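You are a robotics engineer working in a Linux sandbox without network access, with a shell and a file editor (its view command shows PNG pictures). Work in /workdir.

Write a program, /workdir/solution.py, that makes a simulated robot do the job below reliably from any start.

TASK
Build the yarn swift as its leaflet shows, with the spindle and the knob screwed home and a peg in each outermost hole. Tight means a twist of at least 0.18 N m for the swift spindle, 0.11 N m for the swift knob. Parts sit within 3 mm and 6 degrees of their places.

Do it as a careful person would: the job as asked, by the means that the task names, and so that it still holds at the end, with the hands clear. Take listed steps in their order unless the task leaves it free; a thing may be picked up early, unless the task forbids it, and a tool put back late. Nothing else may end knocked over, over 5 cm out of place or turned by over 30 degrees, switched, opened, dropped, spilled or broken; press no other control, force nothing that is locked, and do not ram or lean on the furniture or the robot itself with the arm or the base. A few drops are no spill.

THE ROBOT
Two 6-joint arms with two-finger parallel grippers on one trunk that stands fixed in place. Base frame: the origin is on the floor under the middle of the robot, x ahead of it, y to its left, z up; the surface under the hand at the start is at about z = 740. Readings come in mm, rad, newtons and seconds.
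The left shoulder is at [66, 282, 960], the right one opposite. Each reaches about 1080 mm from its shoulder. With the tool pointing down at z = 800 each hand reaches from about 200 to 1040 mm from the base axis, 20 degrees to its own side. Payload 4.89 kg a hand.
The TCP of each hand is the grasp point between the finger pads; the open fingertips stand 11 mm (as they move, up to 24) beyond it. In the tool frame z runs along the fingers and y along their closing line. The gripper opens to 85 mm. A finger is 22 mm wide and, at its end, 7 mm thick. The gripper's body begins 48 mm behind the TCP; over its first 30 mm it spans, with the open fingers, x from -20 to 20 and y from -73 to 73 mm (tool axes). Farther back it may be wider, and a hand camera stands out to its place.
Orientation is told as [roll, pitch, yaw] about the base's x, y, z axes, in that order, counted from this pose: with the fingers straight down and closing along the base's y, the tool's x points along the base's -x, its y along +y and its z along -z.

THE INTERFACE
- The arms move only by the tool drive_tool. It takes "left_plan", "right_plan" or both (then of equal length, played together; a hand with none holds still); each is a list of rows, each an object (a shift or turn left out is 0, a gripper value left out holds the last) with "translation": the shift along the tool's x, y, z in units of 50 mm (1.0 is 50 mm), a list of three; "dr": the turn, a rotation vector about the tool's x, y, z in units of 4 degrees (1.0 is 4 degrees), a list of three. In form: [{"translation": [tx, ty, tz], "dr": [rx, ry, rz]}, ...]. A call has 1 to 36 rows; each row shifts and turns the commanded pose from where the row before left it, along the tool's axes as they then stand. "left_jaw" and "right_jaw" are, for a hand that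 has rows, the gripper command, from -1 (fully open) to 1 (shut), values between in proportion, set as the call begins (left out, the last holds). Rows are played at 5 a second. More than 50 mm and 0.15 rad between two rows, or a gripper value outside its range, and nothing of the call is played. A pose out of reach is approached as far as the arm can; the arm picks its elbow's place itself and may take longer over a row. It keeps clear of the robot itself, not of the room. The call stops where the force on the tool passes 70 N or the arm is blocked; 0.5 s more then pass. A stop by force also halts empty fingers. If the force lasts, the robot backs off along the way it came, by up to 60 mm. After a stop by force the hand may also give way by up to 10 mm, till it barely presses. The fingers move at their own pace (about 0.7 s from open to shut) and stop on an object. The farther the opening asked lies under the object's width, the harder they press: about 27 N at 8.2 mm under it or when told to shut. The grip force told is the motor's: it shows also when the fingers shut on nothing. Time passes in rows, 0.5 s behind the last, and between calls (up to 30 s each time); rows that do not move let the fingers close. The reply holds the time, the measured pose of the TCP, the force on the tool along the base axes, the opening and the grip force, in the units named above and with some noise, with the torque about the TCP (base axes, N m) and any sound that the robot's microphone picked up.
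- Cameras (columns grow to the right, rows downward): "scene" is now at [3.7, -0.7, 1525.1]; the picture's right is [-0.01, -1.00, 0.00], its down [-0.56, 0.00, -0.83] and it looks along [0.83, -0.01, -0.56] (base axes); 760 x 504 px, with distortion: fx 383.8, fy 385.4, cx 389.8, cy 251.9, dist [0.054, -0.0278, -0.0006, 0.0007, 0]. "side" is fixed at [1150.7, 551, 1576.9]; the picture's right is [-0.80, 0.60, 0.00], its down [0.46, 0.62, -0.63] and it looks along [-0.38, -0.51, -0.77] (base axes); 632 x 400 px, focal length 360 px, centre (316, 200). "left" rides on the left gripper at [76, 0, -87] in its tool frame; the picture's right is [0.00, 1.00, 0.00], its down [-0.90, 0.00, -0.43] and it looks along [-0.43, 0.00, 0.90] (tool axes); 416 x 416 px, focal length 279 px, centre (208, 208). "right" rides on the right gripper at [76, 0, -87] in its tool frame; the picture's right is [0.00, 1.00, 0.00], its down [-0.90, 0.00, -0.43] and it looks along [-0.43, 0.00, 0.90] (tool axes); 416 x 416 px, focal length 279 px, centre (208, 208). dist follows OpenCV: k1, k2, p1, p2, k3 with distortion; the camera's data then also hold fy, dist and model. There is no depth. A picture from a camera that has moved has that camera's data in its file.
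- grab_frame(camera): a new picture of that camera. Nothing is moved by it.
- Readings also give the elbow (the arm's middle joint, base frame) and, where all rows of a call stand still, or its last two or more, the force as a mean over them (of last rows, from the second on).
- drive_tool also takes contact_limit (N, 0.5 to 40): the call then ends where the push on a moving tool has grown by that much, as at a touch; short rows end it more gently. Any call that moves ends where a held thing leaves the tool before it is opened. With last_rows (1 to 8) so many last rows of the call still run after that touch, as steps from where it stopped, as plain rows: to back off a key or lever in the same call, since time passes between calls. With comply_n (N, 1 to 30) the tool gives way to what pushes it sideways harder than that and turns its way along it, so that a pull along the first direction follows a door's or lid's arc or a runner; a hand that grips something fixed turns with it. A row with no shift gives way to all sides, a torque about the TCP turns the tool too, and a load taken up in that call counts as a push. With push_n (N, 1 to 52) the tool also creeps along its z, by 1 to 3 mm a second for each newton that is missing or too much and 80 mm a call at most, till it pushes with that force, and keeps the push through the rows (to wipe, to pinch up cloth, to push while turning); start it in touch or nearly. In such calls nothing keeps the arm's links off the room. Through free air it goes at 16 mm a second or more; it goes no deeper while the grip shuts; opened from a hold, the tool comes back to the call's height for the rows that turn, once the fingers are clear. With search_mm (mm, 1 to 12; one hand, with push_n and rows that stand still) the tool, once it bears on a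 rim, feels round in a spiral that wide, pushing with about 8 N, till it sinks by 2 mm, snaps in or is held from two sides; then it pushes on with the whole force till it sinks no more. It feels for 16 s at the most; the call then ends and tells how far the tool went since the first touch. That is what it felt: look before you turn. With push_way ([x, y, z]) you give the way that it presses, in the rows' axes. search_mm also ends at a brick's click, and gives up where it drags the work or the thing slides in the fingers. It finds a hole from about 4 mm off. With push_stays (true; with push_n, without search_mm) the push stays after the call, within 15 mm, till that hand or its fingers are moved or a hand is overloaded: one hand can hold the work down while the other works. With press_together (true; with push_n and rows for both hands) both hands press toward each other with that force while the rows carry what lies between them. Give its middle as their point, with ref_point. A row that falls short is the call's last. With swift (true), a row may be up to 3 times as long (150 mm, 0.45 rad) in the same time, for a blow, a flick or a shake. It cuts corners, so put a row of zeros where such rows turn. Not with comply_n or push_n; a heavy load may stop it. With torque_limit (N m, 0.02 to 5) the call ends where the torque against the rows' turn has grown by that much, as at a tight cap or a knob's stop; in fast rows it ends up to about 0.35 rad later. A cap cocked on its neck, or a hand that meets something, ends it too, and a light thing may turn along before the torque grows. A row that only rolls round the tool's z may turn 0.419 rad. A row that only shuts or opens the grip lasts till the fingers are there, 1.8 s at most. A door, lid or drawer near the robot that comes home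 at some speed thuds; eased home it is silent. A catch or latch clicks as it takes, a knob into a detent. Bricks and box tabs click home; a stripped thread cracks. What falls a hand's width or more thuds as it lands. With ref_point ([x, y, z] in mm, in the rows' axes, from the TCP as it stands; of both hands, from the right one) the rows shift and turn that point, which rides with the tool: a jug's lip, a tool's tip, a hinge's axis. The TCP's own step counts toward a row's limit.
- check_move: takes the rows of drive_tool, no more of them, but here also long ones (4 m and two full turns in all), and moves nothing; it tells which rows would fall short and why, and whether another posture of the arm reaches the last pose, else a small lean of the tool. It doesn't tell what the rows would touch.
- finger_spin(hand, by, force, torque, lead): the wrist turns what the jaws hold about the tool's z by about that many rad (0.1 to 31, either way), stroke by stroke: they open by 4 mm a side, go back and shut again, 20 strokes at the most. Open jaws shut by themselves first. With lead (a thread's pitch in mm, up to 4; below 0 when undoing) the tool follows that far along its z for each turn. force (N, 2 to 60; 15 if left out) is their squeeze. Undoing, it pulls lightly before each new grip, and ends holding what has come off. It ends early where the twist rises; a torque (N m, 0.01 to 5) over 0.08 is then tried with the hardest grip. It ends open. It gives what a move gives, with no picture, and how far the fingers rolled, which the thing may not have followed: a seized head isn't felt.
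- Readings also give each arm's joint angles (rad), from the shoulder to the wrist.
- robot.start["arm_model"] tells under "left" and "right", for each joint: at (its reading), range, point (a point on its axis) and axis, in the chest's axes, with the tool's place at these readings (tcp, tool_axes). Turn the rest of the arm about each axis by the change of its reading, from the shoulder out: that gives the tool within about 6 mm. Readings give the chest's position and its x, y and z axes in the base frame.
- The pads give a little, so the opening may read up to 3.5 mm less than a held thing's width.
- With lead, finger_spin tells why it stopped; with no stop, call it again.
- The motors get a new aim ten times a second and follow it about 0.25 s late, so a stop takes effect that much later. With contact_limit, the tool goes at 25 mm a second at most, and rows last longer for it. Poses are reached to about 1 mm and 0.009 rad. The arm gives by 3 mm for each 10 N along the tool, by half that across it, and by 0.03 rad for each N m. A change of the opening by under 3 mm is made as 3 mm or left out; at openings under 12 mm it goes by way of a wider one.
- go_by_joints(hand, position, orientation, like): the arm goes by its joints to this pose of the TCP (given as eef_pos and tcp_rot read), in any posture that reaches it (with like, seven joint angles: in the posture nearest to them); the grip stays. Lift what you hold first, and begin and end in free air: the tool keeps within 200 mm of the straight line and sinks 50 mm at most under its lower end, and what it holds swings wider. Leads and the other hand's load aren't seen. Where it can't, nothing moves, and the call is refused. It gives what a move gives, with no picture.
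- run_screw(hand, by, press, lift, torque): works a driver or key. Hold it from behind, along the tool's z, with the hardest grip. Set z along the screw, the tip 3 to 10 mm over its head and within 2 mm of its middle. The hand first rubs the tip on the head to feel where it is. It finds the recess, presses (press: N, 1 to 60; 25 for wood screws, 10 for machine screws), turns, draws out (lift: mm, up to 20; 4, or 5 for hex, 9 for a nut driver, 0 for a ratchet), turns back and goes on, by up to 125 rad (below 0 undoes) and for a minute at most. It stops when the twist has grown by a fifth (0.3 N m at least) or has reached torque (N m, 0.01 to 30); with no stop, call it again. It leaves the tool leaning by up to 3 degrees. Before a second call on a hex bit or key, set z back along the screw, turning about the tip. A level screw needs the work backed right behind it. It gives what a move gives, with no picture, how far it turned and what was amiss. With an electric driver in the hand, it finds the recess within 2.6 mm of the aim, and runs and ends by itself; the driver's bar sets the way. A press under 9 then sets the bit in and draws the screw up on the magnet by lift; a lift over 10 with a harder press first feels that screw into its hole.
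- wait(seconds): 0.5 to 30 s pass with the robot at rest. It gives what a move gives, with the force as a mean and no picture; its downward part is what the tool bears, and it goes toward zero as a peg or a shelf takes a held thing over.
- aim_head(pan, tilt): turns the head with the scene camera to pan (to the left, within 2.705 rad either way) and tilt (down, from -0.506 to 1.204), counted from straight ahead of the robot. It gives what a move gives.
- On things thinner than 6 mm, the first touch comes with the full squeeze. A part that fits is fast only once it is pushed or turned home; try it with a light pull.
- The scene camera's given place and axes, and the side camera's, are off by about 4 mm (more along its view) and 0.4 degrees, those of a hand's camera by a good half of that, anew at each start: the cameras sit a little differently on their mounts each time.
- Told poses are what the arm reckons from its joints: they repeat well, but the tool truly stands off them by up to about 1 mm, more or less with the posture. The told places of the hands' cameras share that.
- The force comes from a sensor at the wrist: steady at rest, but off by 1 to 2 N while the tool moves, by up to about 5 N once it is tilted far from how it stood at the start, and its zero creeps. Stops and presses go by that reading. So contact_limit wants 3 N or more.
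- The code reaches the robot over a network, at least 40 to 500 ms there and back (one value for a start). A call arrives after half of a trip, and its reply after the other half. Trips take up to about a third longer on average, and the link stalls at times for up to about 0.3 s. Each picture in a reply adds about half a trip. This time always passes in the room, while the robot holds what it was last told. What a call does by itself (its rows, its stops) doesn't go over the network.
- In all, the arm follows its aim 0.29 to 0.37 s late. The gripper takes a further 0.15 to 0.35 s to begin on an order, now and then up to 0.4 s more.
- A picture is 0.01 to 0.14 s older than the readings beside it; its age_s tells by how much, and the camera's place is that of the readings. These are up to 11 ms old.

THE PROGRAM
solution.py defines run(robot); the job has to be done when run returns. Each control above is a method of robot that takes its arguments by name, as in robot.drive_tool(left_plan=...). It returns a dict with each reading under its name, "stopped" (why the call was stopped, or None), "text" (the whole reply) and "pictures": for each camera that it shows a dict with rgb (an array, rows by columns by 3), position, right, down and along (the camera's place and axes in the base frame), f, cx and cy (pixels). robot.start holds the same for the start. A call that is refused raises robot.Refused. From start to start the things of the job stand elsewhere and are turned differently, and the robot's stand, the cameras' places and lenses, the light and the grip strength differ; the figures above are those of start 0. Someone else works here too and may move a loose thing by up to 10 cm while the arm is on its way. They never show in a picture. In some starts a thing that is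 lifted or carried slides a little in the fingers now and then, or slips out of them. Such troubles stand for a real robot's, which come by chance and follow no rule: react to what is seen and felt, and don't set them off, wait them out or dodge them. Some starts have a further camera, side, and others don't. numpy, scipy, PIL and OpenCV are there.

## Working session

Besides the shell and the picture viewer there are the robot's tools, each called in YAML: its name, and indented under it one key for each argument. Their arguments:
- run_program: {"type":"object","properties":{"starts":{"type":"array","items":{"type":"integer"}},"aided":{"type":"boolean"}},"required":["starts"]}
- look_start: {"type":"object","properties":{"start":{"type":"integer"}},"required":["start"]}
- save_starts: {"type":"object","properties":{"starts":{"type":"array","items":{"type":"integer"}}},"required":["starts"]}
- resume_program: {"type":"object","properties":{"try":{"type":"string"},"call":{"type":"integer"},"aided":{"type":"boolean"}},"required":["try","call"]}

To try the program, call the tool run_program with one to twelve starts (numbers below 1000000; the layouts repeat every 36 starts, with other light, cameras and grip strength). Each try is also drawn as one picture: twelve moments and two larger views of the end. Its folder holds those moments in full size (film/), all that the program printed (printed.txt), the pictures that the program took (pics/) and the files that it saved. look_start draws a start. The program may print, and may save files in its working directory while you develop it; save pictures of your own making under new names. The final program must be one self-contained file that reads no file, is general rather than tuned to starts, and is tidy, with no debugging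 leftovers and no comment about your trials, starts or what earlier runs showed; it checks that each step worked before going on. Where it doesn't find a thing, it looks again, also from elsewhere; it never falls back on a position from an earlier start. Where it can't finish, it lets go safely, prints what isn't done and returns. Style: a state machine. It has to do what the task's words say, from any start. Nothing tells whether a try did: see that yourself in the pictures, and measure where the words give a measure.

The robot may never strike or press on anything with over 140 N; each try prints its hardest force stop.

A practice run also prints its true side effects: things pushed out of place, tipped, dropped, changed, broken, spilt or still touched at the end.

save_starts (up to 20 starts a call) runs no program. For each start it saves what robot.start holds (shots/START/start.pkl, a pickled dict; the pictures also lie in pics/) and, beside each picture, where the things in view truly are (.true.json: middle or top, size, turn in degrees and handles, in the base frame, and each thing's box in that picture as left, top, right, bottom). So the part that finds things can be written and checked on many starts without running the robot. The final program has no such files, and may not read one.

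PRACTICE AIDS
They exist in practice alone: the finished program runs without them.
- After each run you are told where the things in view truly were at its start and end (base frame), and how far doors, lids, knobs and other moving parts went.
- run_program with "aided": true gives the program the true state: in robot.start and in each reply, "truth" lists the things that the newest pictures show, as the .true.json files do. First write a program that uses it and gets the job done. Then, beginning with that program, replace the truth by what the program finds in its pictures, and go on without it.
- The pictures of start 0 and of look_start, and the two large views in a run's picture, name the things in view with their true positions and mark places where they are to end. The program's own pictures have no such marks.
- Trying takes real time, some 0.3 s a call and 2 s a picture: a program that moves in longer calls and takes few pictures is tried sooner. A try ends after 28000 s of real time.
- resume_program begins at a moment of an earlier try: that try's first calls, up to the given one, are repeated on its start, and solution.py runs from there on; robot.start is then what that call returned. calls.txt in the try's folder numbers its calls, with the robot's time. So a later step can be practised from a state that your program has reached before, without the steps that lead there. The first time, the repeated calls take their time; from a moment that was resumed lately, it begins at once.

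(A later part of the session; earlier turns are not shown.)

```bash
cd /workdir; cat src/c_arm.py
```

```text
# --------------------------------------------------------------------------
# The arms: reach, bulk and motion
# --------------------------------------------------------------------------

TOOL_DOWN = np.diag([-1.0, 1.0, -1.0])
CAMERA_MOUNT = pose((76, 0, -87), axes([-0.43, 0, 0.903], LEFT))
UPPER_ARM, FOREARM, WRIST_OFFSET, WRIST_LINK, TOOL_LENGTH = 425.0, 392.0, 134.0, 100.0, 242.0
MAX_STRETCH, MAX_ROLL = 808.0, 168 * DEG
WIDEST = 85.0


class Setback(Exception):
    """Something did not go as planned; part is what may no longer be where it was thought to be."""

    def __init__(self, message, part=None):
        super().__init__(message)
        self.part = part


def fingertip(gap):
    """How far the fingertips stand beyond the TCP."""
    return float(np.interp(gap, [0, 15, 30, 45, 60, 85], [24.6, 24.8, 24.2, 22.4, 19.3, 11.5]))


def gripper_spheres(gap):
    """The gripper with its camera as spheres (x, y, z, radius) in the tool frame."""
    tip, inner = fingertip(gap), gap / 2
    finger = [(x, inner + y, tip - back, 0) for x in (-11, -5.5, 0, 5.5, 11)
              for y, back in ((0, 0), (0, 9), (0, 18), (0, 27), (0, 37), (7, 0), (8, 7), (13, 14), (14, 22), (14, 30))]
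    knuckle, elbow = (inner + 10, tip - 44), (inner + 24, tip - 50)
    joint = (55 + 0.1 * gap, -68 - 0.28 * gap)
    for a, b in ((knuckle, elbow), (elbow, joint), (knuckle, (14, -78)), (joint, (30, -95))):
        finger += [(x, y, z, 8) for y, z in line(a, b, 13) for x in (-10, 10)]
    finger = np.array(finger, float)
    palm = [(x, y, z, 10) for x in (-10, 10) for y, z in ((0, -58), (-14, -60), (14, -60), (-30, -74), (30, -74))]
    body = [(x, y, z, 20) for x, y, z in np.vstack([ring(21, -98, 8), ring(21, -122, 8)])]
    body += [(0, 0, z, 43) for z in (-150, -185, -220)]
    fittings = [(83, 0, -100, 20), (58, 0, -112, 10)] + [(-46, y, z, 16) for y in (-9, 9) for z in (-92, -108)]
    return np.vstack([finger, finger * [1, -1, 1, 1], palm, body, fittings])


def touching(spot, rotation):
    """The tool pose, turned like this, whose shut fingers have their lowest point at the spot."""
    spheres = gripper_spheres(0.0)
    points = spheres[spheres[:, 3] == 0, :3] @ rotation.T
    return pose(spot - points[points[:, 2] < points[:, 2].min() + 0.1].mean(0), rotation)


class Posture:
    """How an arm stands for each of a stack of tool poses."""

    def __init__(self, side, tools):
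        self.tools = tools = np.asarray(tools)
        self.side, self.shoulder = side, np.array([60.0, 420.0 * side, 960.0])
        along = tools[..., :3, 2]
        self.wrist = tools[..., :3, 3] - TOOL_LENGTH * along - self.shoulder
        pan = (np.arctan2(self.wrist[..., 1], self.wrist[..., 0])
               + side * np.arcsin(np.minimum(WRIST_OFFSET / norm(self.wrist[..., :2]), 1)))
        self.out = np.stack([np.cos(pan), np.sin(pan), 0 * pan], -1)
        self.across = np.cross(UP, self.out)
        self.link = unit(np.cross(along, self.across))
        self.end = self.wrist - WRIST_LINK * self.link + side * WRIST_OFFSET * self.across
        self.stretch = norm(self.end)
        x = tools[..., :3, 0]
        self.roll = np.arctan2(np.sum(np.cross(self.link, x) * along, -1), -np.sum(self.link * x, -1))
        self.reachable = ((self.stretch < MAX_STRETCH) & (self.stretch > 260) & (np.abs(self.roll) < MAX_ROLL)
                          & (np.abs(np.sum(along * self.across, -1)) < 0.88) & (along[..., 2] < -0.3))

    def strain(self):
        """A cost that grows as the tool leans and as the arm nears its limits."""
        lean = angle_between(self.tools[..., :3, 2], -UP)
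        cost = lean / (45 * DEG) + 0.5 * (self.roll / MAX_ROLL) ** 4 + (np.maximum(self.stretch - 700, 0) / 110) ** 2
        return np.where(self.reachable, cost, np.inf)

    def spheres(self):
        """The arm's links as spheres: middles (..., k, 3) and radii (k)."""
        span = np.minimum(self.stretch, UPPER_ARM + FOREARM - 1)[..., None]
        foot = (UPPER_ARM ** 2 + span ** 2 - FOREARM ** 2) / (2 * span)
        way = unit(self.end)
        elbow = foot * way + np.sqrt(np.maximum(UPPER_ARM ** 2 - foot ** 2, 0)) * np.cross(way, self.across)
        inward = -self.side * WRIST_OFFSET * self.across
        chain = [(0.5 * elbow + inward, elbow + inward, 5), (elbow, self.end, 9),
                 (self.end, self.end + 1.15 * inward, 4), (self.end + inward - 30 * self.link, self.wrist, 4),
                 (self.wrist, self.wrist - 15 * self.tools[..., :3, 2], 2)]
        middles = [a + (b - a) * share for a, b, count in chain for share in np.linspace(0, 1, count)]
        return np.stack(middles, -2) + self.shoulder, np.repeat([62.0, 56.0, 79.0, 48.0], [6, 7, 2, 9])


def with_roll(side, position, along, roll):
    """The tool pose at this position and direction with the wrist rolled this far."""
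    link = Posture(side, pose(position, axes(along, -AHEAD))).link
    return pose(position, axes(along, turn(-unit(along) * roll) @ -link))


def sweep(side, start, end, step=40.0, step_angle=0.12):
    """Tool poses along the straight way from start to end, within the wrist's range."""
    rolls = Posture(side, [start, end]).roll
    tilt = turn_vector(swing(start[:3, 2], end[:3, 2]))
    count = int(np.ceil(max(norm(end[:3, 3] - start[:3, 3]) / step,
                            (abs(rolls[1] - rolls[0]) + norm(tilt)) / step_angle, 1)))
    shares = np.arange(1, count + 1) / count
    if norm(turn_vector(start[:3, :3].T @ end[:3, :3])) < 0.2 and abs(rolls[1] - rolls[0]) < 2:
        whole = turn_vector(end[:3, :3] @ start[:3, :3].T)
        return [moved(turned(start, turn(whole * s)), s * (end[:3, 3] - start[:3, 3])) for s in shares]
    return [with_roll(side, start[:3, 3] + s * (end[:3, 3] - start[:3, 3]), turn(tilt * s) @ start[:3, 2],
                      rolls[0] + s * (rolls[1] - rolls[0])) for s in shares]


class Hand:
    """One arm: its readings, its commanded pose and what it holds."""

    def __init__(self, robot, name, side):
        self.robot, self.name, self.side = robot, name, side
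        self.camera, self.rest = Camera(), pose((480, 400 * side, 1020), TOOL_DOWN)
        # The part between the fingers, its pose in the tool frame, the gap when it was taken, and where it lay.
        self.held, self.grip, self.width, self.origin = None, None, 0.0, None
        # Its pose there when it was taken or last slid, and the level axes of the taking in the tool frame.
        self.taken, self.level = None, None
        self.read(robot.start)
        self.aim = self.tool

    def read(self, reply):
        name = self.name
        rotation = Rotation.from_euler("xyz", reply[name + "_tcp_rot"]).as_matrix() @ TOOL_DOWN
        self.tool = pose(reply[name + "_eef_pos"], rotation)
        self.gap = reply[name + "_finger_gap"]
        if self.held:
            self.held.pose = self.tool @ self.grip

    @property
    def is_parked(self):
        return norm(self.tool[:3, 3] - self.rest[:3, 3]) < 10

    def spheres(self, tools=None, gap=None):
        """Gripper and links as spheres, at the present pose or at a stack of poses."""
        tools = self.tool if tools is None else np.asarray(tools)
        gripper = gripper_spheres(self.gap if gap is None else gap)
        links, radii = Posture(self.side, tools).spheres()
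        return np.concatenate([carry(tools, gripper[:, :3]), links], -2), np.append(gripper[:, 3], radii)

    def follow(self, tools, gap=None, **options):
        """Drives through these tool poses; tells whether the contact_limit or torque_limit ended it."""
        rows, last = [], self.aim
        for tool in tools:
            step = inverse(last) @ tool
            spin = turn_vector(step[:3, :3])
            count = int(np.ceil(max(norm(step[:3, 3]) / 48, norm(spin) / 0.145, 1)))
            rows += [{"translation": (turn(-spin * i / count) @ step[:3, 3] / count / 50).tolist(),
                      "dr": (spin / count / (4 * DEG)).tolist()} for i in range(count)]
            last = tool
        if gap is not None:
            options[self.name + "_jaw"] = float(np.clip(1 - 2 * gap / WIDEST, -1, 1))
        for start in range(0, len(rows), 36):
            reply = self.robot.drive_tool(**{self.name + "_plan": rows[start:start + 36]}, **options)
            if reply["stopped"]:
                break
        self.read(reply)
        self.track(self.tool if reply["stopped"] or "push_n" in options else last)
        stop = reply["stopped"] or ""
        if self.held and ("left the tool" in stop or self.gap < self.width - 4):
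            part, self.held = self.held, None
            raise Setback(f"the {part.name} slipped out of the fingers", part)
        if stop and "asked" not in stop and "search_mm" not in options:
            raise Setback(f"the {self.name} arm was stopped: {stop}")
        return bool(stop)

    def track(self, aim):
        """Keeps the commanded pose, which is never told, within the arm's precision of the measured one."""
        offset = np.clip(aim[:3, 3] - self.tool[:3, 3], -0.7, 0.7)
        twist = np.clip(turn_vector(aim[:3, :3] @ self.tool[:3, :3].T), -0.006, 0.006)
        self.aim = moved(turned(self.tool, turn(twist)), offset)

    def drive(self, *waypoints, step=40.0, **options):
        """Goes straight from waypoint to waypoint, by step mm a row, with a rest at each."""
        tools, last = [], self.aim
        for waypoint in waypoints:
            tools += sweep(self.side, last, waypoint, step, min(0.14, step / 280 + 0.01)) + [waypoint]
            last = waypoint
        return self.follow(tools, **options)

    def press_down(self, force, shifts, **options):
        """Presses straight down for one row at each of these shifts from the present pose."""
        self.follow([moved(self.aim, shift) for shift in shifts], push_n=force, push_way=(-self.tool[2, :3]).tolist(),
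                    **options)

    def set_gap(self, gap):
        self.follow([self.aim], gap=gap)

    def take(self, part, grip):
        self.held, self.grip, self.taken, self.width = part, grip, grip, self.gap
        self.level = axes(self.tool[2, :3], np.cross(LEFT, self.tool[2, :3]))
        part.pose = self.tool @ grip

    def let_go(self, gap):
        self.held = None
        self.set_gap(gap)

    def spin(self, by, lead, torque):
        """Turns what is between the fingers; tells whether the twist reached the torque."""
        self.held = None
        reply = self.robot.finger_spin(hand=self.name, by=by, lead=lead, torque=torque)
        self.read(reply)
        self.track(self.tool)
        stop = reply["stopped"] or ""
        if "blocked" in stop:
            raise Setback(f"the {self.name} arm was stopped: {stop}")
        return "torque asked" in stop
```

```bash
cd /workdir; cat src/g_skills.py
```

```text
# --------------------------------------------------------------------------
# Skills: looking, picking, placing and screwing
# --------------------------------------------------------------------------

NUDGES = np.vstack([np.zeros((2, 3)), ring(1.2, 0, 5), ring(2.2, 0, 7)])  # tried in turn where a part does not go in
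# A light push (N) and the shifts, along and across the carrier, under which a part finds its way off a rim.
NOTCH_SWAY = 3, ((0, 0), (1, 0), (1, 1), (0, 1), (-1, 1), (-1, 0), (-1, -1), (0, -1), (1, -1), (1, 0), (0, 0), (0, 0))
PEG_SWAY = 5, tuple((along, 0) for along in (0, 1, 2, 2, 1, 0, -1, -2, -2, -1, 0, 0))
SLIDES = (0, 0), (5, 0), (10, 0), (0, 12), (0, -12), (3, 25), (3, -25)  # in the fingers: mm down, degrees round
ARM_SWINGS = np.array([0] + [way * angle for angle in (3, 6, 9, 13, 18, 24, 31, 38) for way in (1, -1)]) * DEG


@dataclass
class Seat:
    """A part's place on the part that carries it, or on the board if there is none.

    Coming down, the part meets its hole or notch at the height entry and is let go at the height drop.
    Should it come down on the rim, which may sink by give, the hand feels round for the hole; a carrier too
    loose for that has a sway.
    """
    carrier: Part
    offset: np.ndarray
    entry: float = 0.0
    drop: float = 0.0
    give: float = 0.0
    sway: tuple = None

    @property
    def pose(self):
        return self.carrier.pose @ self.offset if self.carrier else self.offset

    def goals(self, shape):
        return goals_at(shape, [(moved(self.pose, UP * self.drop), 0.0)])


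class Worker:
    def __init__(self, robot):
        self.robot, self.scene = robot, Scene()
        self.hands = [Hand(robot, "left", 1), Hand(robot, "right", -1)]
        self.planner = Planner(self.scene, self.hands)
        self.pressing = None  # the hand that holds the feet down
        self.variants = itertools.cycle((0, 1, -1))  # each survey looks from elsewhere than the last

    # Moving

    def park(self, hand):
        if not hand.is_parked:
            self.go(hand, hand.rest)

    def go(self, hand, end, gap=None):
        """Takes the hand through free air. The fingers open on the way if there is room, else at its end."""
        gap = hand.gap if gap is None else gap
        opens_late = gap > hand.gap + 1 and self.planner.room(hand, hand.tool, gap) < 12
        for on_the_way in [hand.gap] if opens_late else [gap, min(gap, hand.gap)]:
            route = self.planner.path(hand, end, on_the_way)
            if route:
                break
        else:
            raise Setback(f"there is no clear way for the {hand.name} hand")
        hand.drive(*route, step=25 if hand.held else 45, gap=on_the_way if abs(on_the_way - hand.gap) > 1 else None)
        if norm(hand.tool[:3, 3] - end[:3, 3]) > 2:
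            hand.drive(end)
        if norm(hand.tool[:3, 3] - end[:3, 3]) > 5:
            raise Setback(f"the {hand.name} hand fell short")
        if gap > on_the_way + 1:
            hand.set_gap(gap)

    def travel(self, hand, end, gap=None):
        other = self.planner.other(hand)
        if other is not self.pressing and not other.held:
            self.park(other)
        self.go(hand, end, gap)

    # Looking

    def picture(self, hand):
        reply = self.robot.grab_frame(camera=hand.name)
        return View(reply["pictures"][hand.name], hand.camera, self.scene.board, hand)

    def pictures_from(self, hand, tools):
        views = []
        for tool in tools:
            self.travel(hand, tool, None if hand.held else WIDEST)
            views.append(self.picture(hand))
        return views

    def look_at(self, part, count=2):
        """Close pictures of a part, by the hand that sees it best."""
        distance = 250 if part.shape.is_bar else 215 if part.shape is PEG else 190
        if part.shape.is_bar:
            points = carry(part.pose, grid((-0.5, 0, 0.5), (-0.5, 0.5), [0]) * part.shape.size)
        else:
            points = carry(part.pose, part.shape.surface[::len(part.shape.surface) // 12])
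        points += (part.position + 2 * UP) - points.mean(0)
        options = [(*self.planner.viewpoints(hand, points, distance, count, [part], -0.2 * part.shape.is_bar), hand)
                   for hand in self.hands]
        cost, tools, hand = min(options, key=lambda option: option[0] + 0.7 * option[2].is_parked)
        if not np.isfinite(cost):
            raise Setback(f"the {part.name} lies where the hands cannot look at it", part)
        return self.pictures_from(hand, tools)

    def overview(self, hand, variant=0):
        """Pictures from above of the hand's half of the board; each variant looks from elsewhere."""
        tools = []
        for x, y in ((-110, 330), (90, 330), (90, 110), (-110, 110)):
            point = self.scene.board.position + [x, y * hand.side, 0]
            for lean in range(15 * (x > 0), 50, 8):
                rotation = turn(LEFT * -lean * DEG) @ turn(UP * variant * 1.1 * hand.side) @ TOOL_DOWN
                eye = CAMERA_MOUNT[:3, 3] + (400 - 20 * variant) * CAMERA_MOUNT[:3, :3] @ unit([0, -0.22, 1])
                tool = pose(point - rotation @ eye, rotation)
                if Posture(hand.side, tool).reachable and self.planner.room(hand, tool, WIDEST) > 20:
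                    tools.append(tool)
                    break
        return self.pictures_from(hand, tools)

    def calibrate(self, hand, views):
        """Learns how the hand's camera really sits, from a bar seen from five sides."""
        scene = self.scene
        for shape in (ARM, CROSS_FOOT)[::hand.side]:
            target = Part("bar", shape)
            if search(target, views, [], scene.board) > 0.7 and abs(target.axis[2]) > 0.99:
                break
        else:
            raise Setback("no bar lies flat for checking the camera")
        target.pose = rested(target, scene.board)
        tools = []
        for azimuth, back, height in ((-100, 30, 165), (-50, 90, 215), (0, 30, 165), (50, 90, 215), (100, 30, 165)):
            options = [pose(target.position + [-back - more, 0, height], turn(UP * azimuth * DEG) @ TOOL_DOWN)
                       for more in (0, 40, 80)]
            tools += [tool for tool in options if Posture(hand.side, tool).reachable][:1]
        if fit([target], self.pictures_from(hand, tools), (), RESTING, (10, 8, 5, 3, 2, 2), hand.camera) < 0.7:
            hand.camera.correction = np.eye(4)
            raise Setback(f"the {hand.name} camera could not be checked")

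    def find_missing(self, views):
        """Looks for the parts whose places are not known: on the board, on other things, and in their seats."""
        scene = self.scene
        for part in scene.loose():
            finds = []
            for lift in (0, 20, 45, 70) if part.pose is None else ():
                finds.append((search(part, views, scene.things(scene.leaflet), scene.board, lift), part.pose))
                if finds[-1][0] > 0.72:
                    break
            if finds:
                part.pose = max(finds, key=first)[1]
            if part.pose is None and part.seat and part.seat.carrier in scene.built:
                height = self.height_in_seat(part, part.seat, best_views(views, part.seat.pose[:3, 3]))
                part.pose = None if height is None else moved(part.seat.pose, UP * height)
            if part.pose is None and part is scene.spindle:
                search_on(scene.built[:2], part, views, scene.things(scene.leaflet), scene.board)

    def survey(self, views=None):
        """Brings the whole scene up to date."""
        scene = self.scene
        for variant in itertools.islice(self.variants, 3):
            views = views or [view for hand in self.hands for view in self.overview(hand, variant)]
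            if scene.built and self.refit_swift(views) < GOOD_FIT:
                self.find_swift(views)
            for part in scene.loose():
                if part.pose is not None and self.refit(part, best_views(views, part.position)) < GOOD_FIT:
                    part.pose = None
            if scene.holder.pose is not None:
                self.refit(scene.holder, best_views(views, scene.holder.position))
            self.find_missing(views)
            missing = [part for part in scene.parts if part.pose is None]
            if not missing:
                return views
            views = None
        raise Setback(f"the {missing[0].name} is nowhere to be seen")

    def others(self, *parts):
        scene = self.scene
        return scene.things(scene.leaflet, scene.board, *parts, *(hand.held for hand in self.hands))

    def refit(self, part, views, *without):
        """Fits a part that should lie as it did, within a few mm of where it is believed to be."""
        return fit([part], views, self.others(part, *without), (3, 3, *RESTING[2:5], 0.05), (8, 5, 3, 2))

    def refit_swift(self, views):
        """Fits what is built: the feet with what is fast on them, then the arms, which turn freely."""
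        foot, built = self.scene.foot, self.scene.built
        turning = [part for part in built if part.shape in (ARM, PEG)]
        fast, fits = [part for part in built if part not in turning], []
        level = UP * (rested(foot, self.scene.board)[2, 3] - foot.position[2])
        for shift, reaches, least, doubt in ((2, (5, 3, 2), 40, 0.0), (15, (16, 10, 5, 3, 2), 80, 0.08)):
            trial = [Part(part.name, part.shape, moved(part.pose, level)) for part in fast]
            leeway = (shift, shift, 0.2, *RESTING[3:5], shift / 60)
            score = fit(trial, views, self.others(*built) + turning, leeway, reaches, least=least)
            fits.append((score - doubt, trial))
            if fits[-1][0] > 0.75:
                break
        score, trial = max(fits, key=first)
        if score > GOOD_FIT - 0.1:
            for part in turning:
                part.pose = moved(part.pose, trial[0].position - foot.position)
            for part, fitted in zip(fast, trial):
                part.pose = fitted.pose
        poses, trials = [part.pose for part in turning], []
        for angle in ARM_SWINGS if turning else ():
            for part, at in zip(turning, poses):
                part.pose = turned(at, turn(UP * angle), foot.position)
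            trials.append((fit(turning, views, self.others(), (0.005, 0.005, *RESTING[2:])),
                           [part.pose for part in turning]))
            if trials[-1][0] > 0.65:
                break
        for part, at in zip(turning, max(trials + [(GOOD_FIT - 0.1, poses)], key=first)[1]):
            part.pose = at
        return score

    def find_swift(self, views):
        """Looks for what is built, should it have been moved as a whole."""
        scene, trials = self.scene, []
        poses, cells = [part.pose for part in scene.built], work_area(scene.board)
        for shape, height in ((SWIFT_FOOT, 18), (ARM, 72)):
            known = [part for part in scene.loose() if part.pose is not None]
            image = colour_map(views, shape.colour, cells, [BOARD_TOP + height], known)
            for x, y, yaw in peaks(image, cells, *shape.size[:2], np.arange(0, np.pi, 3 * DEG), 3):
                change = turned(np.eye(4), turn(UP * wrap(yaw - bearing(poses[0][:3, 0]), np.pi / 2)), poses[0][:3, 3])
                for part, at in zip(scene.built, poses):
                    part.pose = moved(change @ at, [x - poses[0][0, 3], y - poses[0][1, 3], 0])
                trials.append((self.refit_swift(views), [part.pose for part in scene.built]))
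        score, found = max(trials, key=first, default=(0.0, poses))
        for part, at in zip(scene.built, found if score > GOOD_FIT else poses):
            part.pose = at

    def locate(self, part):
        """Finds out from close by how a loose part lies."""
        scene = self.scene
        for _ in range(4):
            if part.pose is None:
                self.survey()
            views, before = self.look_at(part, 3 if part.shape in (SPINDLE, KNOB) else 2), part.pose
            lift = max(carry(before, part.shape.surface)[:, 2].min() - ground(scene.board, part.position), 0)
            yaw = bearing(part.lengthwise)
            for _ in range(3):
                spot = part.middle
                score = recognise(part, views, self.others(part), scene.board, spot, yaw, lift)
                if norm((part.middle - spot)[:2]) < 4:
                    break
            if score > GOOD_FIT + 0.1 and norm(part.position - before[:3, 3]) < 20:
                part.misses.clear()
                return
            if score < GOOD_FIT + 0.1:
                part.misses.append(before[:3, 3])
                search(part, views, self.others(part), scene.board)
        raise Setback(f"the {part.name} could not be made out", part)

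    def height_in_seat(self, part, seat, views):
        """How far above its seat the part is seen to sit, or None if it is not there or is askew."""
        trials = []
        for height in (0, seat.entry / 2, seat.entry):
            trial = Part(part.name, part.shape, moved(seat.pose, UP * height))
            trials.append((fit([trial], views, self.others(part), (2, 2, 5, 0.04, 0.04, 0.04), (6, 4, 3, 2)), trial))
        score, best = max(trials, key=first)
        error = best.position - seat.pose[:3, 3]
        askew = angle_between(best.axis, seat.pose[:3, 2]) > (2.5 if part.shape.is_bar else 8) * DEG
        centred = norm(error[:2]) < (5 if part.shape in (SPINDLE, PEG) else 2.5)
        seen = score > (FAINT_FIT if part.shape is SPINDLE else GOOD_FIT)
        return error[2] if seen and centred and not askew else None

    # Picking and placing

    def grasp(self, move):
        """Checks once more that the part is there, and shuts the fingers on it."""
        hand, part, grip = move.hand, move.part, move.grip
        self.planner.tried.append((hand, part.pose @ inverse(grip.at)))
        self.travel(hand, backed(part.pose @ inverse(grip.at), APPROACH), move.opening)
        seen, views = Part(part.name, part.shape, part.pose), [self.picture(hand)]
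        score = fit([seen], views, self.others(part), (0.4, 0.4, 0.4, 1e-5, 1e-5, 0.02), (8, 5, 3, 2))
        rival = farther_along(part, views, self.others(part))[0]
        if score < max(GOOD_FIT - 0.1, rival - 0.08) or norm(seen.position - part.position) > 5:
            raise Setback(f"the {part.name} is not where it was")
        part.pose = moved(seen.pose, UP * (part.position[2] - seen.position[2]))
        tool = part.pose @ inverse(grip.at)
        hand.drive(backed(tool, 30))
        if hand.drive(tool, step=4, contact_limit=6) and norm(hand.tool[:3, 3] - tool[:3, 3]) > 2:
            hand.drive(backed(tool, APPROACH), step=15)
            raise Setback(f"the fingers met something on their way to the {part.name}")
        hand.set_gap(0)
        if not -3.5 < hand.gap - grip.width < 2.5:
            hand.set_gap(move.opening)
            hand.drive(backed(tool, APPROACH), step=15)
            raise Setback(f"the fingers did not get the {part.name} right")
        held, hand.origin = inverse(hand.tool) @ part.pose, part.pose
        held[1, 3] = grip.at[1, 3]
        hand.take(part, pose(held[:3, 3], grip.at[:3, :3]))

    def pick(self, move):
        self.grasp(move)
        self.lift(move.hand)

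    def shove(self, part):
        """Pushes a part that cannot be gripped where it lies into the open; tells whether there was a way."""
        plan = None if self.scene.in_holder(part) else self.planner.shove(part)
        if plan:
            hand, tool, shift = plan
            self.planner.tried.append((hand, tool))
            self.travel(hand, backed(tool, APPROACH), 0.0)
            hand.drive(backed(tool, 20), step=4, contact_limit=6)
            hand.drive(tool, step=2, contact_limit=4)
            if norm(hand.tool[:3, 3] - tool[:3, 3]) < 3:
                hand.drive(moved(hand.aim, shift), step=4, contact_limit=8)
                part.pose = moved(part.pose, (hand.tool - tool)[:3, 3] * [1, 1, 0] - 3 * unit(shift))
                hand.drive(moved(hand.aim, -3 * unit(shift)))
            self.withdraw(hand, APPROACH)
        return bool(plan)

    def turn_over(self, give, take):
        self.pick(give)
        self.travel(give.hand, give.goal @ inverse(give.hand.grip))
        self.refit_grip(give.hand, self.picture(give.hand))
        self.grasp(take)
        self.release(give.hand)
        self.put_down(take.hand, take.goal)

    def lift(self, hand):
        """Raises the held part to where it can be carried, and off the spindle if it is on it."""
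        part, spindle = hand.held, self.scene.spindle
        rise = CARRY_HEIGHT
        if spindle in self.scene.built and norm((part.position - spindle.position)[:2]) < 25:
            rise = max(spindle.position[2] + 60 - carry(part.pose, part.shape.surface)[:, 2].min(), 10)
        hand.drive(moved(hand.aim, UP * rise), step=10)

    def refit_grip(self, hand, view):
        """Sees how the held part sits, which may have slid along the pads or swung; returns how well it fits."""
        part, believed, closing = hand.held, hand.held.pose, hand.tool[:3, 1]

        def fitted(guess, leeway, frame):
            part.pose = guess
            return fit([part], [view], (), leeway, frame=frame), part.pose

        leeway = (1.5, 0.6, 0.4, 0.005, 0.015, 0.005) if part.shape.is_bar else (0.5, 0.6, 0.4, 0.005, 0.008, 0.005)
        score, at = fitted(hand.tool @ hand.taken, leeway, hand.tool[:3, :3] @ hand.level)
        at = at if score > GOOD_FIT - 0.1 else believed
        pads = backed(hand.tool, 5 - fingertip(hand.gap))[:3, 3]
        slid = [fitted(moved(turned(believed, turn(closing * angle * DEG), pads), -UP * slide),
                       (2.5, 0.7, 4, 0.005, 0.08, 0.005), axes(UP, np.cross(closing, UP)))
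                for slide, angle in (SLIDES if score < 0.8 else ())]
        better, other = max(slid, key=first, default=(0.0, at))
        doubt = 0.16 if part.shape.is_bar else 0.25  # a round part looks much the same anywhere along the line of sight
        if better > max(score + doubt, GOOD_FIT + 0.1):
            at, hand.taken = other, inverse(hand.tool) @ other
        hand.grip, part.pose = inverse(hand.tool) @ at, at
        return max(score, better)

    def sight(self, hand, seat, hover):
        """Pictures of the seat from beside it, where the held part does not hide it, and from over it."""
        mouth = seat.pose[:3, 3] + UP * (seat.entry + hand.held.shape.surface[:, 2].min())

        def off_view(tool):
            x, y, z = carry(inverse(tool @ CAMERA_MOUNT), mouth[None])[0]
            return abs(abs(x / z) - 0.22) + abs(y / z + 0.3)

        asides = sorted((moved(hover, shift) for shift in ring(62, 10, 12)), key=off_view)
        asides = (tool for tool in asides if Posture(hand.side, tool).reachable and self.planner.is_clear(hand, tool))
        return self.pictures_from(hand, [*itertools.islice(asides, 1), hover])

    def refit_seat(self, part, seat, views):
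        """Where the part's seat is now. The arms dip under a peg, so its hole is taken from its arm alone."""
        score = self.refit_swift(views)
        if part.shape is not PEG:
            if score < GOOD_FIT - 0.1:
                raise Setback("the swift is not where it was")
            return seat.pose
        arm = Part("arm", ARM, seat.carrier.pose)
        if fit([arm], views, self.others(seat.carrier), (1.5, 1.5, 1, 0.003, 0.02, 0.02)) < GOOD_FIT - 0.15:
            raise Setback("the arm is not where it was")
        return arm.pose @ seat.offset

    def aim_at(self, hand, at):
        """Brings the held part to a pose, its lower end as exactly as the arm's steps allow."""
        hand.drive(at @ inverse(hand.grip), step=10)
        end = np.array([[0, 0, hand.held.shape.surface[:, 2].min()]])
        for _ in range(2):
            error = (carry(at, end) - carry(hand.held.pose, end))[0] * [1, 1, 0]
            if np.abs(error).max() > 0.55:
                hand.drive(moved(hand.aim, np.round(error)))

    def lower(self, hand, height, step):
        """Goes straight down till the held part is at this height or touches; tells whether it touched."""
        way = hand.held.position[2] - height
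        return way > 0.5 and hand.drive(moved(hand.aim, -UP * way), step=step, contact_limit=4)

    def come_down(self, hand, seat, level):
        """Lowers the held part from just over its seat, whose height is level; tells whether it went in."""
        part, bottom = hand.held, level + (seat.drop - 1 if seat.drop else -4)
        home = level + seat.drop + min((seat.entry - seat.give - seat.drop) / 2, 3)
        if not self.lower(hand, level + max(seat.entry - 6, seat.drop - 1), 1.0):
            self.lower(hand, bottom, 2.0)
        if part.position[2] > home and seat.sway:
            force, shifts = seat.sway
            hand.press_down(force, shifts @ seat.carrier.pose[:3, :2].T)
            if part.position[2] < level - 4:
                hand.drive(moved(hand.aim, UP * (level - 3 - part.position[2])), step=3)
        elif part.position[2] > home:
            touch = part.position[2]
            hand.press_down(8, np.zeros((6, 3)))
            if home < part.position[2] < touch - 3:
                self.lower(hand, bottom, 2.0)
            if part.position[2] > home:
                hand.press_down(8, np.zeros((1, 3)), search_mm=4)
        return part.position[2] < home

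    def set_in(self, hand, seat, goal):
        """Brings the held part down into its seat, turned as in goal. A try that fails may shift the seat.

        The spindle is seen end on against its own colour, so a slide that it seems to have made
        does not count towards the depth that it has to reach.
        """
        part, unslid = hand.held, hand.taken
        twist = pose(rotation=seat.pose[:3, :3].T @ goal[:3, :3])
        for nudge in NUDGES if seat.sway else NUDGES[:3]:
            hover = moved(seat.pose @ twist, UP * max(seat.entry + 22, CARRY_HEIGHT)) @ inverse(hand.grip)
            views = self.sight(hand, seat, hover)
            held_as_believed = self.refit_grip(hand, views[-1]) > max(GOOD_FIT, farther_along(part, views[-1:], ())[0])
            at = self.refit_seat(part, seat, views) @ twist
            tool = moved(at, UP * (seat.drop + 2)) @ inverse(hand.grip)
            if not Posture(hand.side, tool).reachable or self.planner.room(hand, tool, hand.gap, part) < -2:
                raise Setback(f"the {part.name} has shifted too far in the fingers")
            self.aim_at(hand, moved(at, UP * (seat.entry + 4) + nudge))
            slide = max((hand.tool @ unslid)[2, 3] - part.position[2], 0) * (part.shape is SPINDLE)
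            if self.come_down(hand, seat, at[2, 3] - slide):
                return
            hand.drive(moved(hand.aim, UP * (at[2, 3] + seat.entry + 8 - part.position[2])), step=8)
            if not held_as_believed:
                break
        raise Setback(f"the {part.name} does not go into its place")

    def release(self, hand):
        part, width = hand.held, hand.gap
        inside = fingertip(width) - carry(hand.grip, part.shape.surface[::3])[:, 2].min()
        hand.let_go(width + 10)
        self.withdraw(hand, min(max(inside + 10, 25), 75))

    def withdraw(self, hand, distance):
        hand.drive(backed(hand.aim, distance), step=15)

    def put_down(self, hand, goal):
        part = hand.held
        self.travel(hand, moved(goal, UP * CARRY_HEIGHT) @ inverse(hand.grip))
        self.refit_grip(hand, self.picture(hand))
        into_holder = self.scene.in_holder(Part(part.name, part.shape, goal))
        for nudge in NUDGES:
            self.aim_at(hand, moved(goal, UP * (19 if into_holder else 9) + nudge))
            self.lower(hand, goal[2, 3] - 8, 1.5)
            if not into_holder or part.position[2] < goal[2, 3] + 5:
                break
            hand.drive(moved(hand.aim, UP * 7), step=8)
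        self.release(hand)
        part.pose = goal

    # Screwing

    def press_feet(self, hand, tool):
        above = moved(tool, 4 * UP)
        self.planner.tried.append((hand, tool))
        self.travel(hand, backed(above, 70), 0.0)
        self.pressing = hand
        hand.drive(backed(above, 20), step=15)
        too_early = hand.drive(above, step=4, contact_limit=5)
        if too_early or not hand.drive(moved(tool, -6 * UP), step=1.5, contact_limit=4):
            raise Setback("the fingers did not come down on the foot")
        hand.press_down(15, np.zeros((8, 3)), push_stays=True)

    def free_feet(self):
        hand, self.pressing = self.pressing, None
        if hand:
            hand.drive(moved(hand.aim, 5 * UP), backed(moved(hand.aim, 5 * UP), 70), step=15)
            self.park(hand)

    def screw(self, part, depth, lead, torque, undo=False):
        """One hand holds the feet while the other turns the part down; tells whether it came tight.

        The fingertips reach depth below the part's middle.
        """
        scene, width = self.scene, part.shape.band[2]

        def place():
            return np.append(scene.foot.position[:2], part.position[2] - depth + fingertip(width))

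        options = []
        for hand in self.hands:
            tool = with_roll(hand.side, place(), -UP, 0.0)
            cost, press = self.planner.hold(self.planner.other(hand), tool)
            options.append((cost + Posture(hand.side, backed(tool, APPROACH)).strain(), hand, tool, press))
        cost, hand, tool, press = min(options, key=first)
        if not np.isfinite(cost):
            raise Setback(f"there is no room to hold the feet and turn the {part.name}")
        self.press_feet(self.planner.other(hand), press)
        self.travel(hand, backed(tool, 65), width + 16)
        self.refit_swift([self.picture(hand)])
        tool = pose(place(), tool[:3, :3])
        hand.drive(backed(tool, 35))
        if hand.drive(tool, step=4, contact_limit=6):
            self.withdraw(hand, 65)
            raise Setback(f"the fingers met something on their way to the {part.name}")
        if undo:
            hand.spin(-4 * np.pi, -lead, 0.5)
        tight = any(hand.spin(by, lead, torque) for by in (28, 20, 14))
        self.withdraw(hand, 75)
        self.free_feet()
        return tight
```

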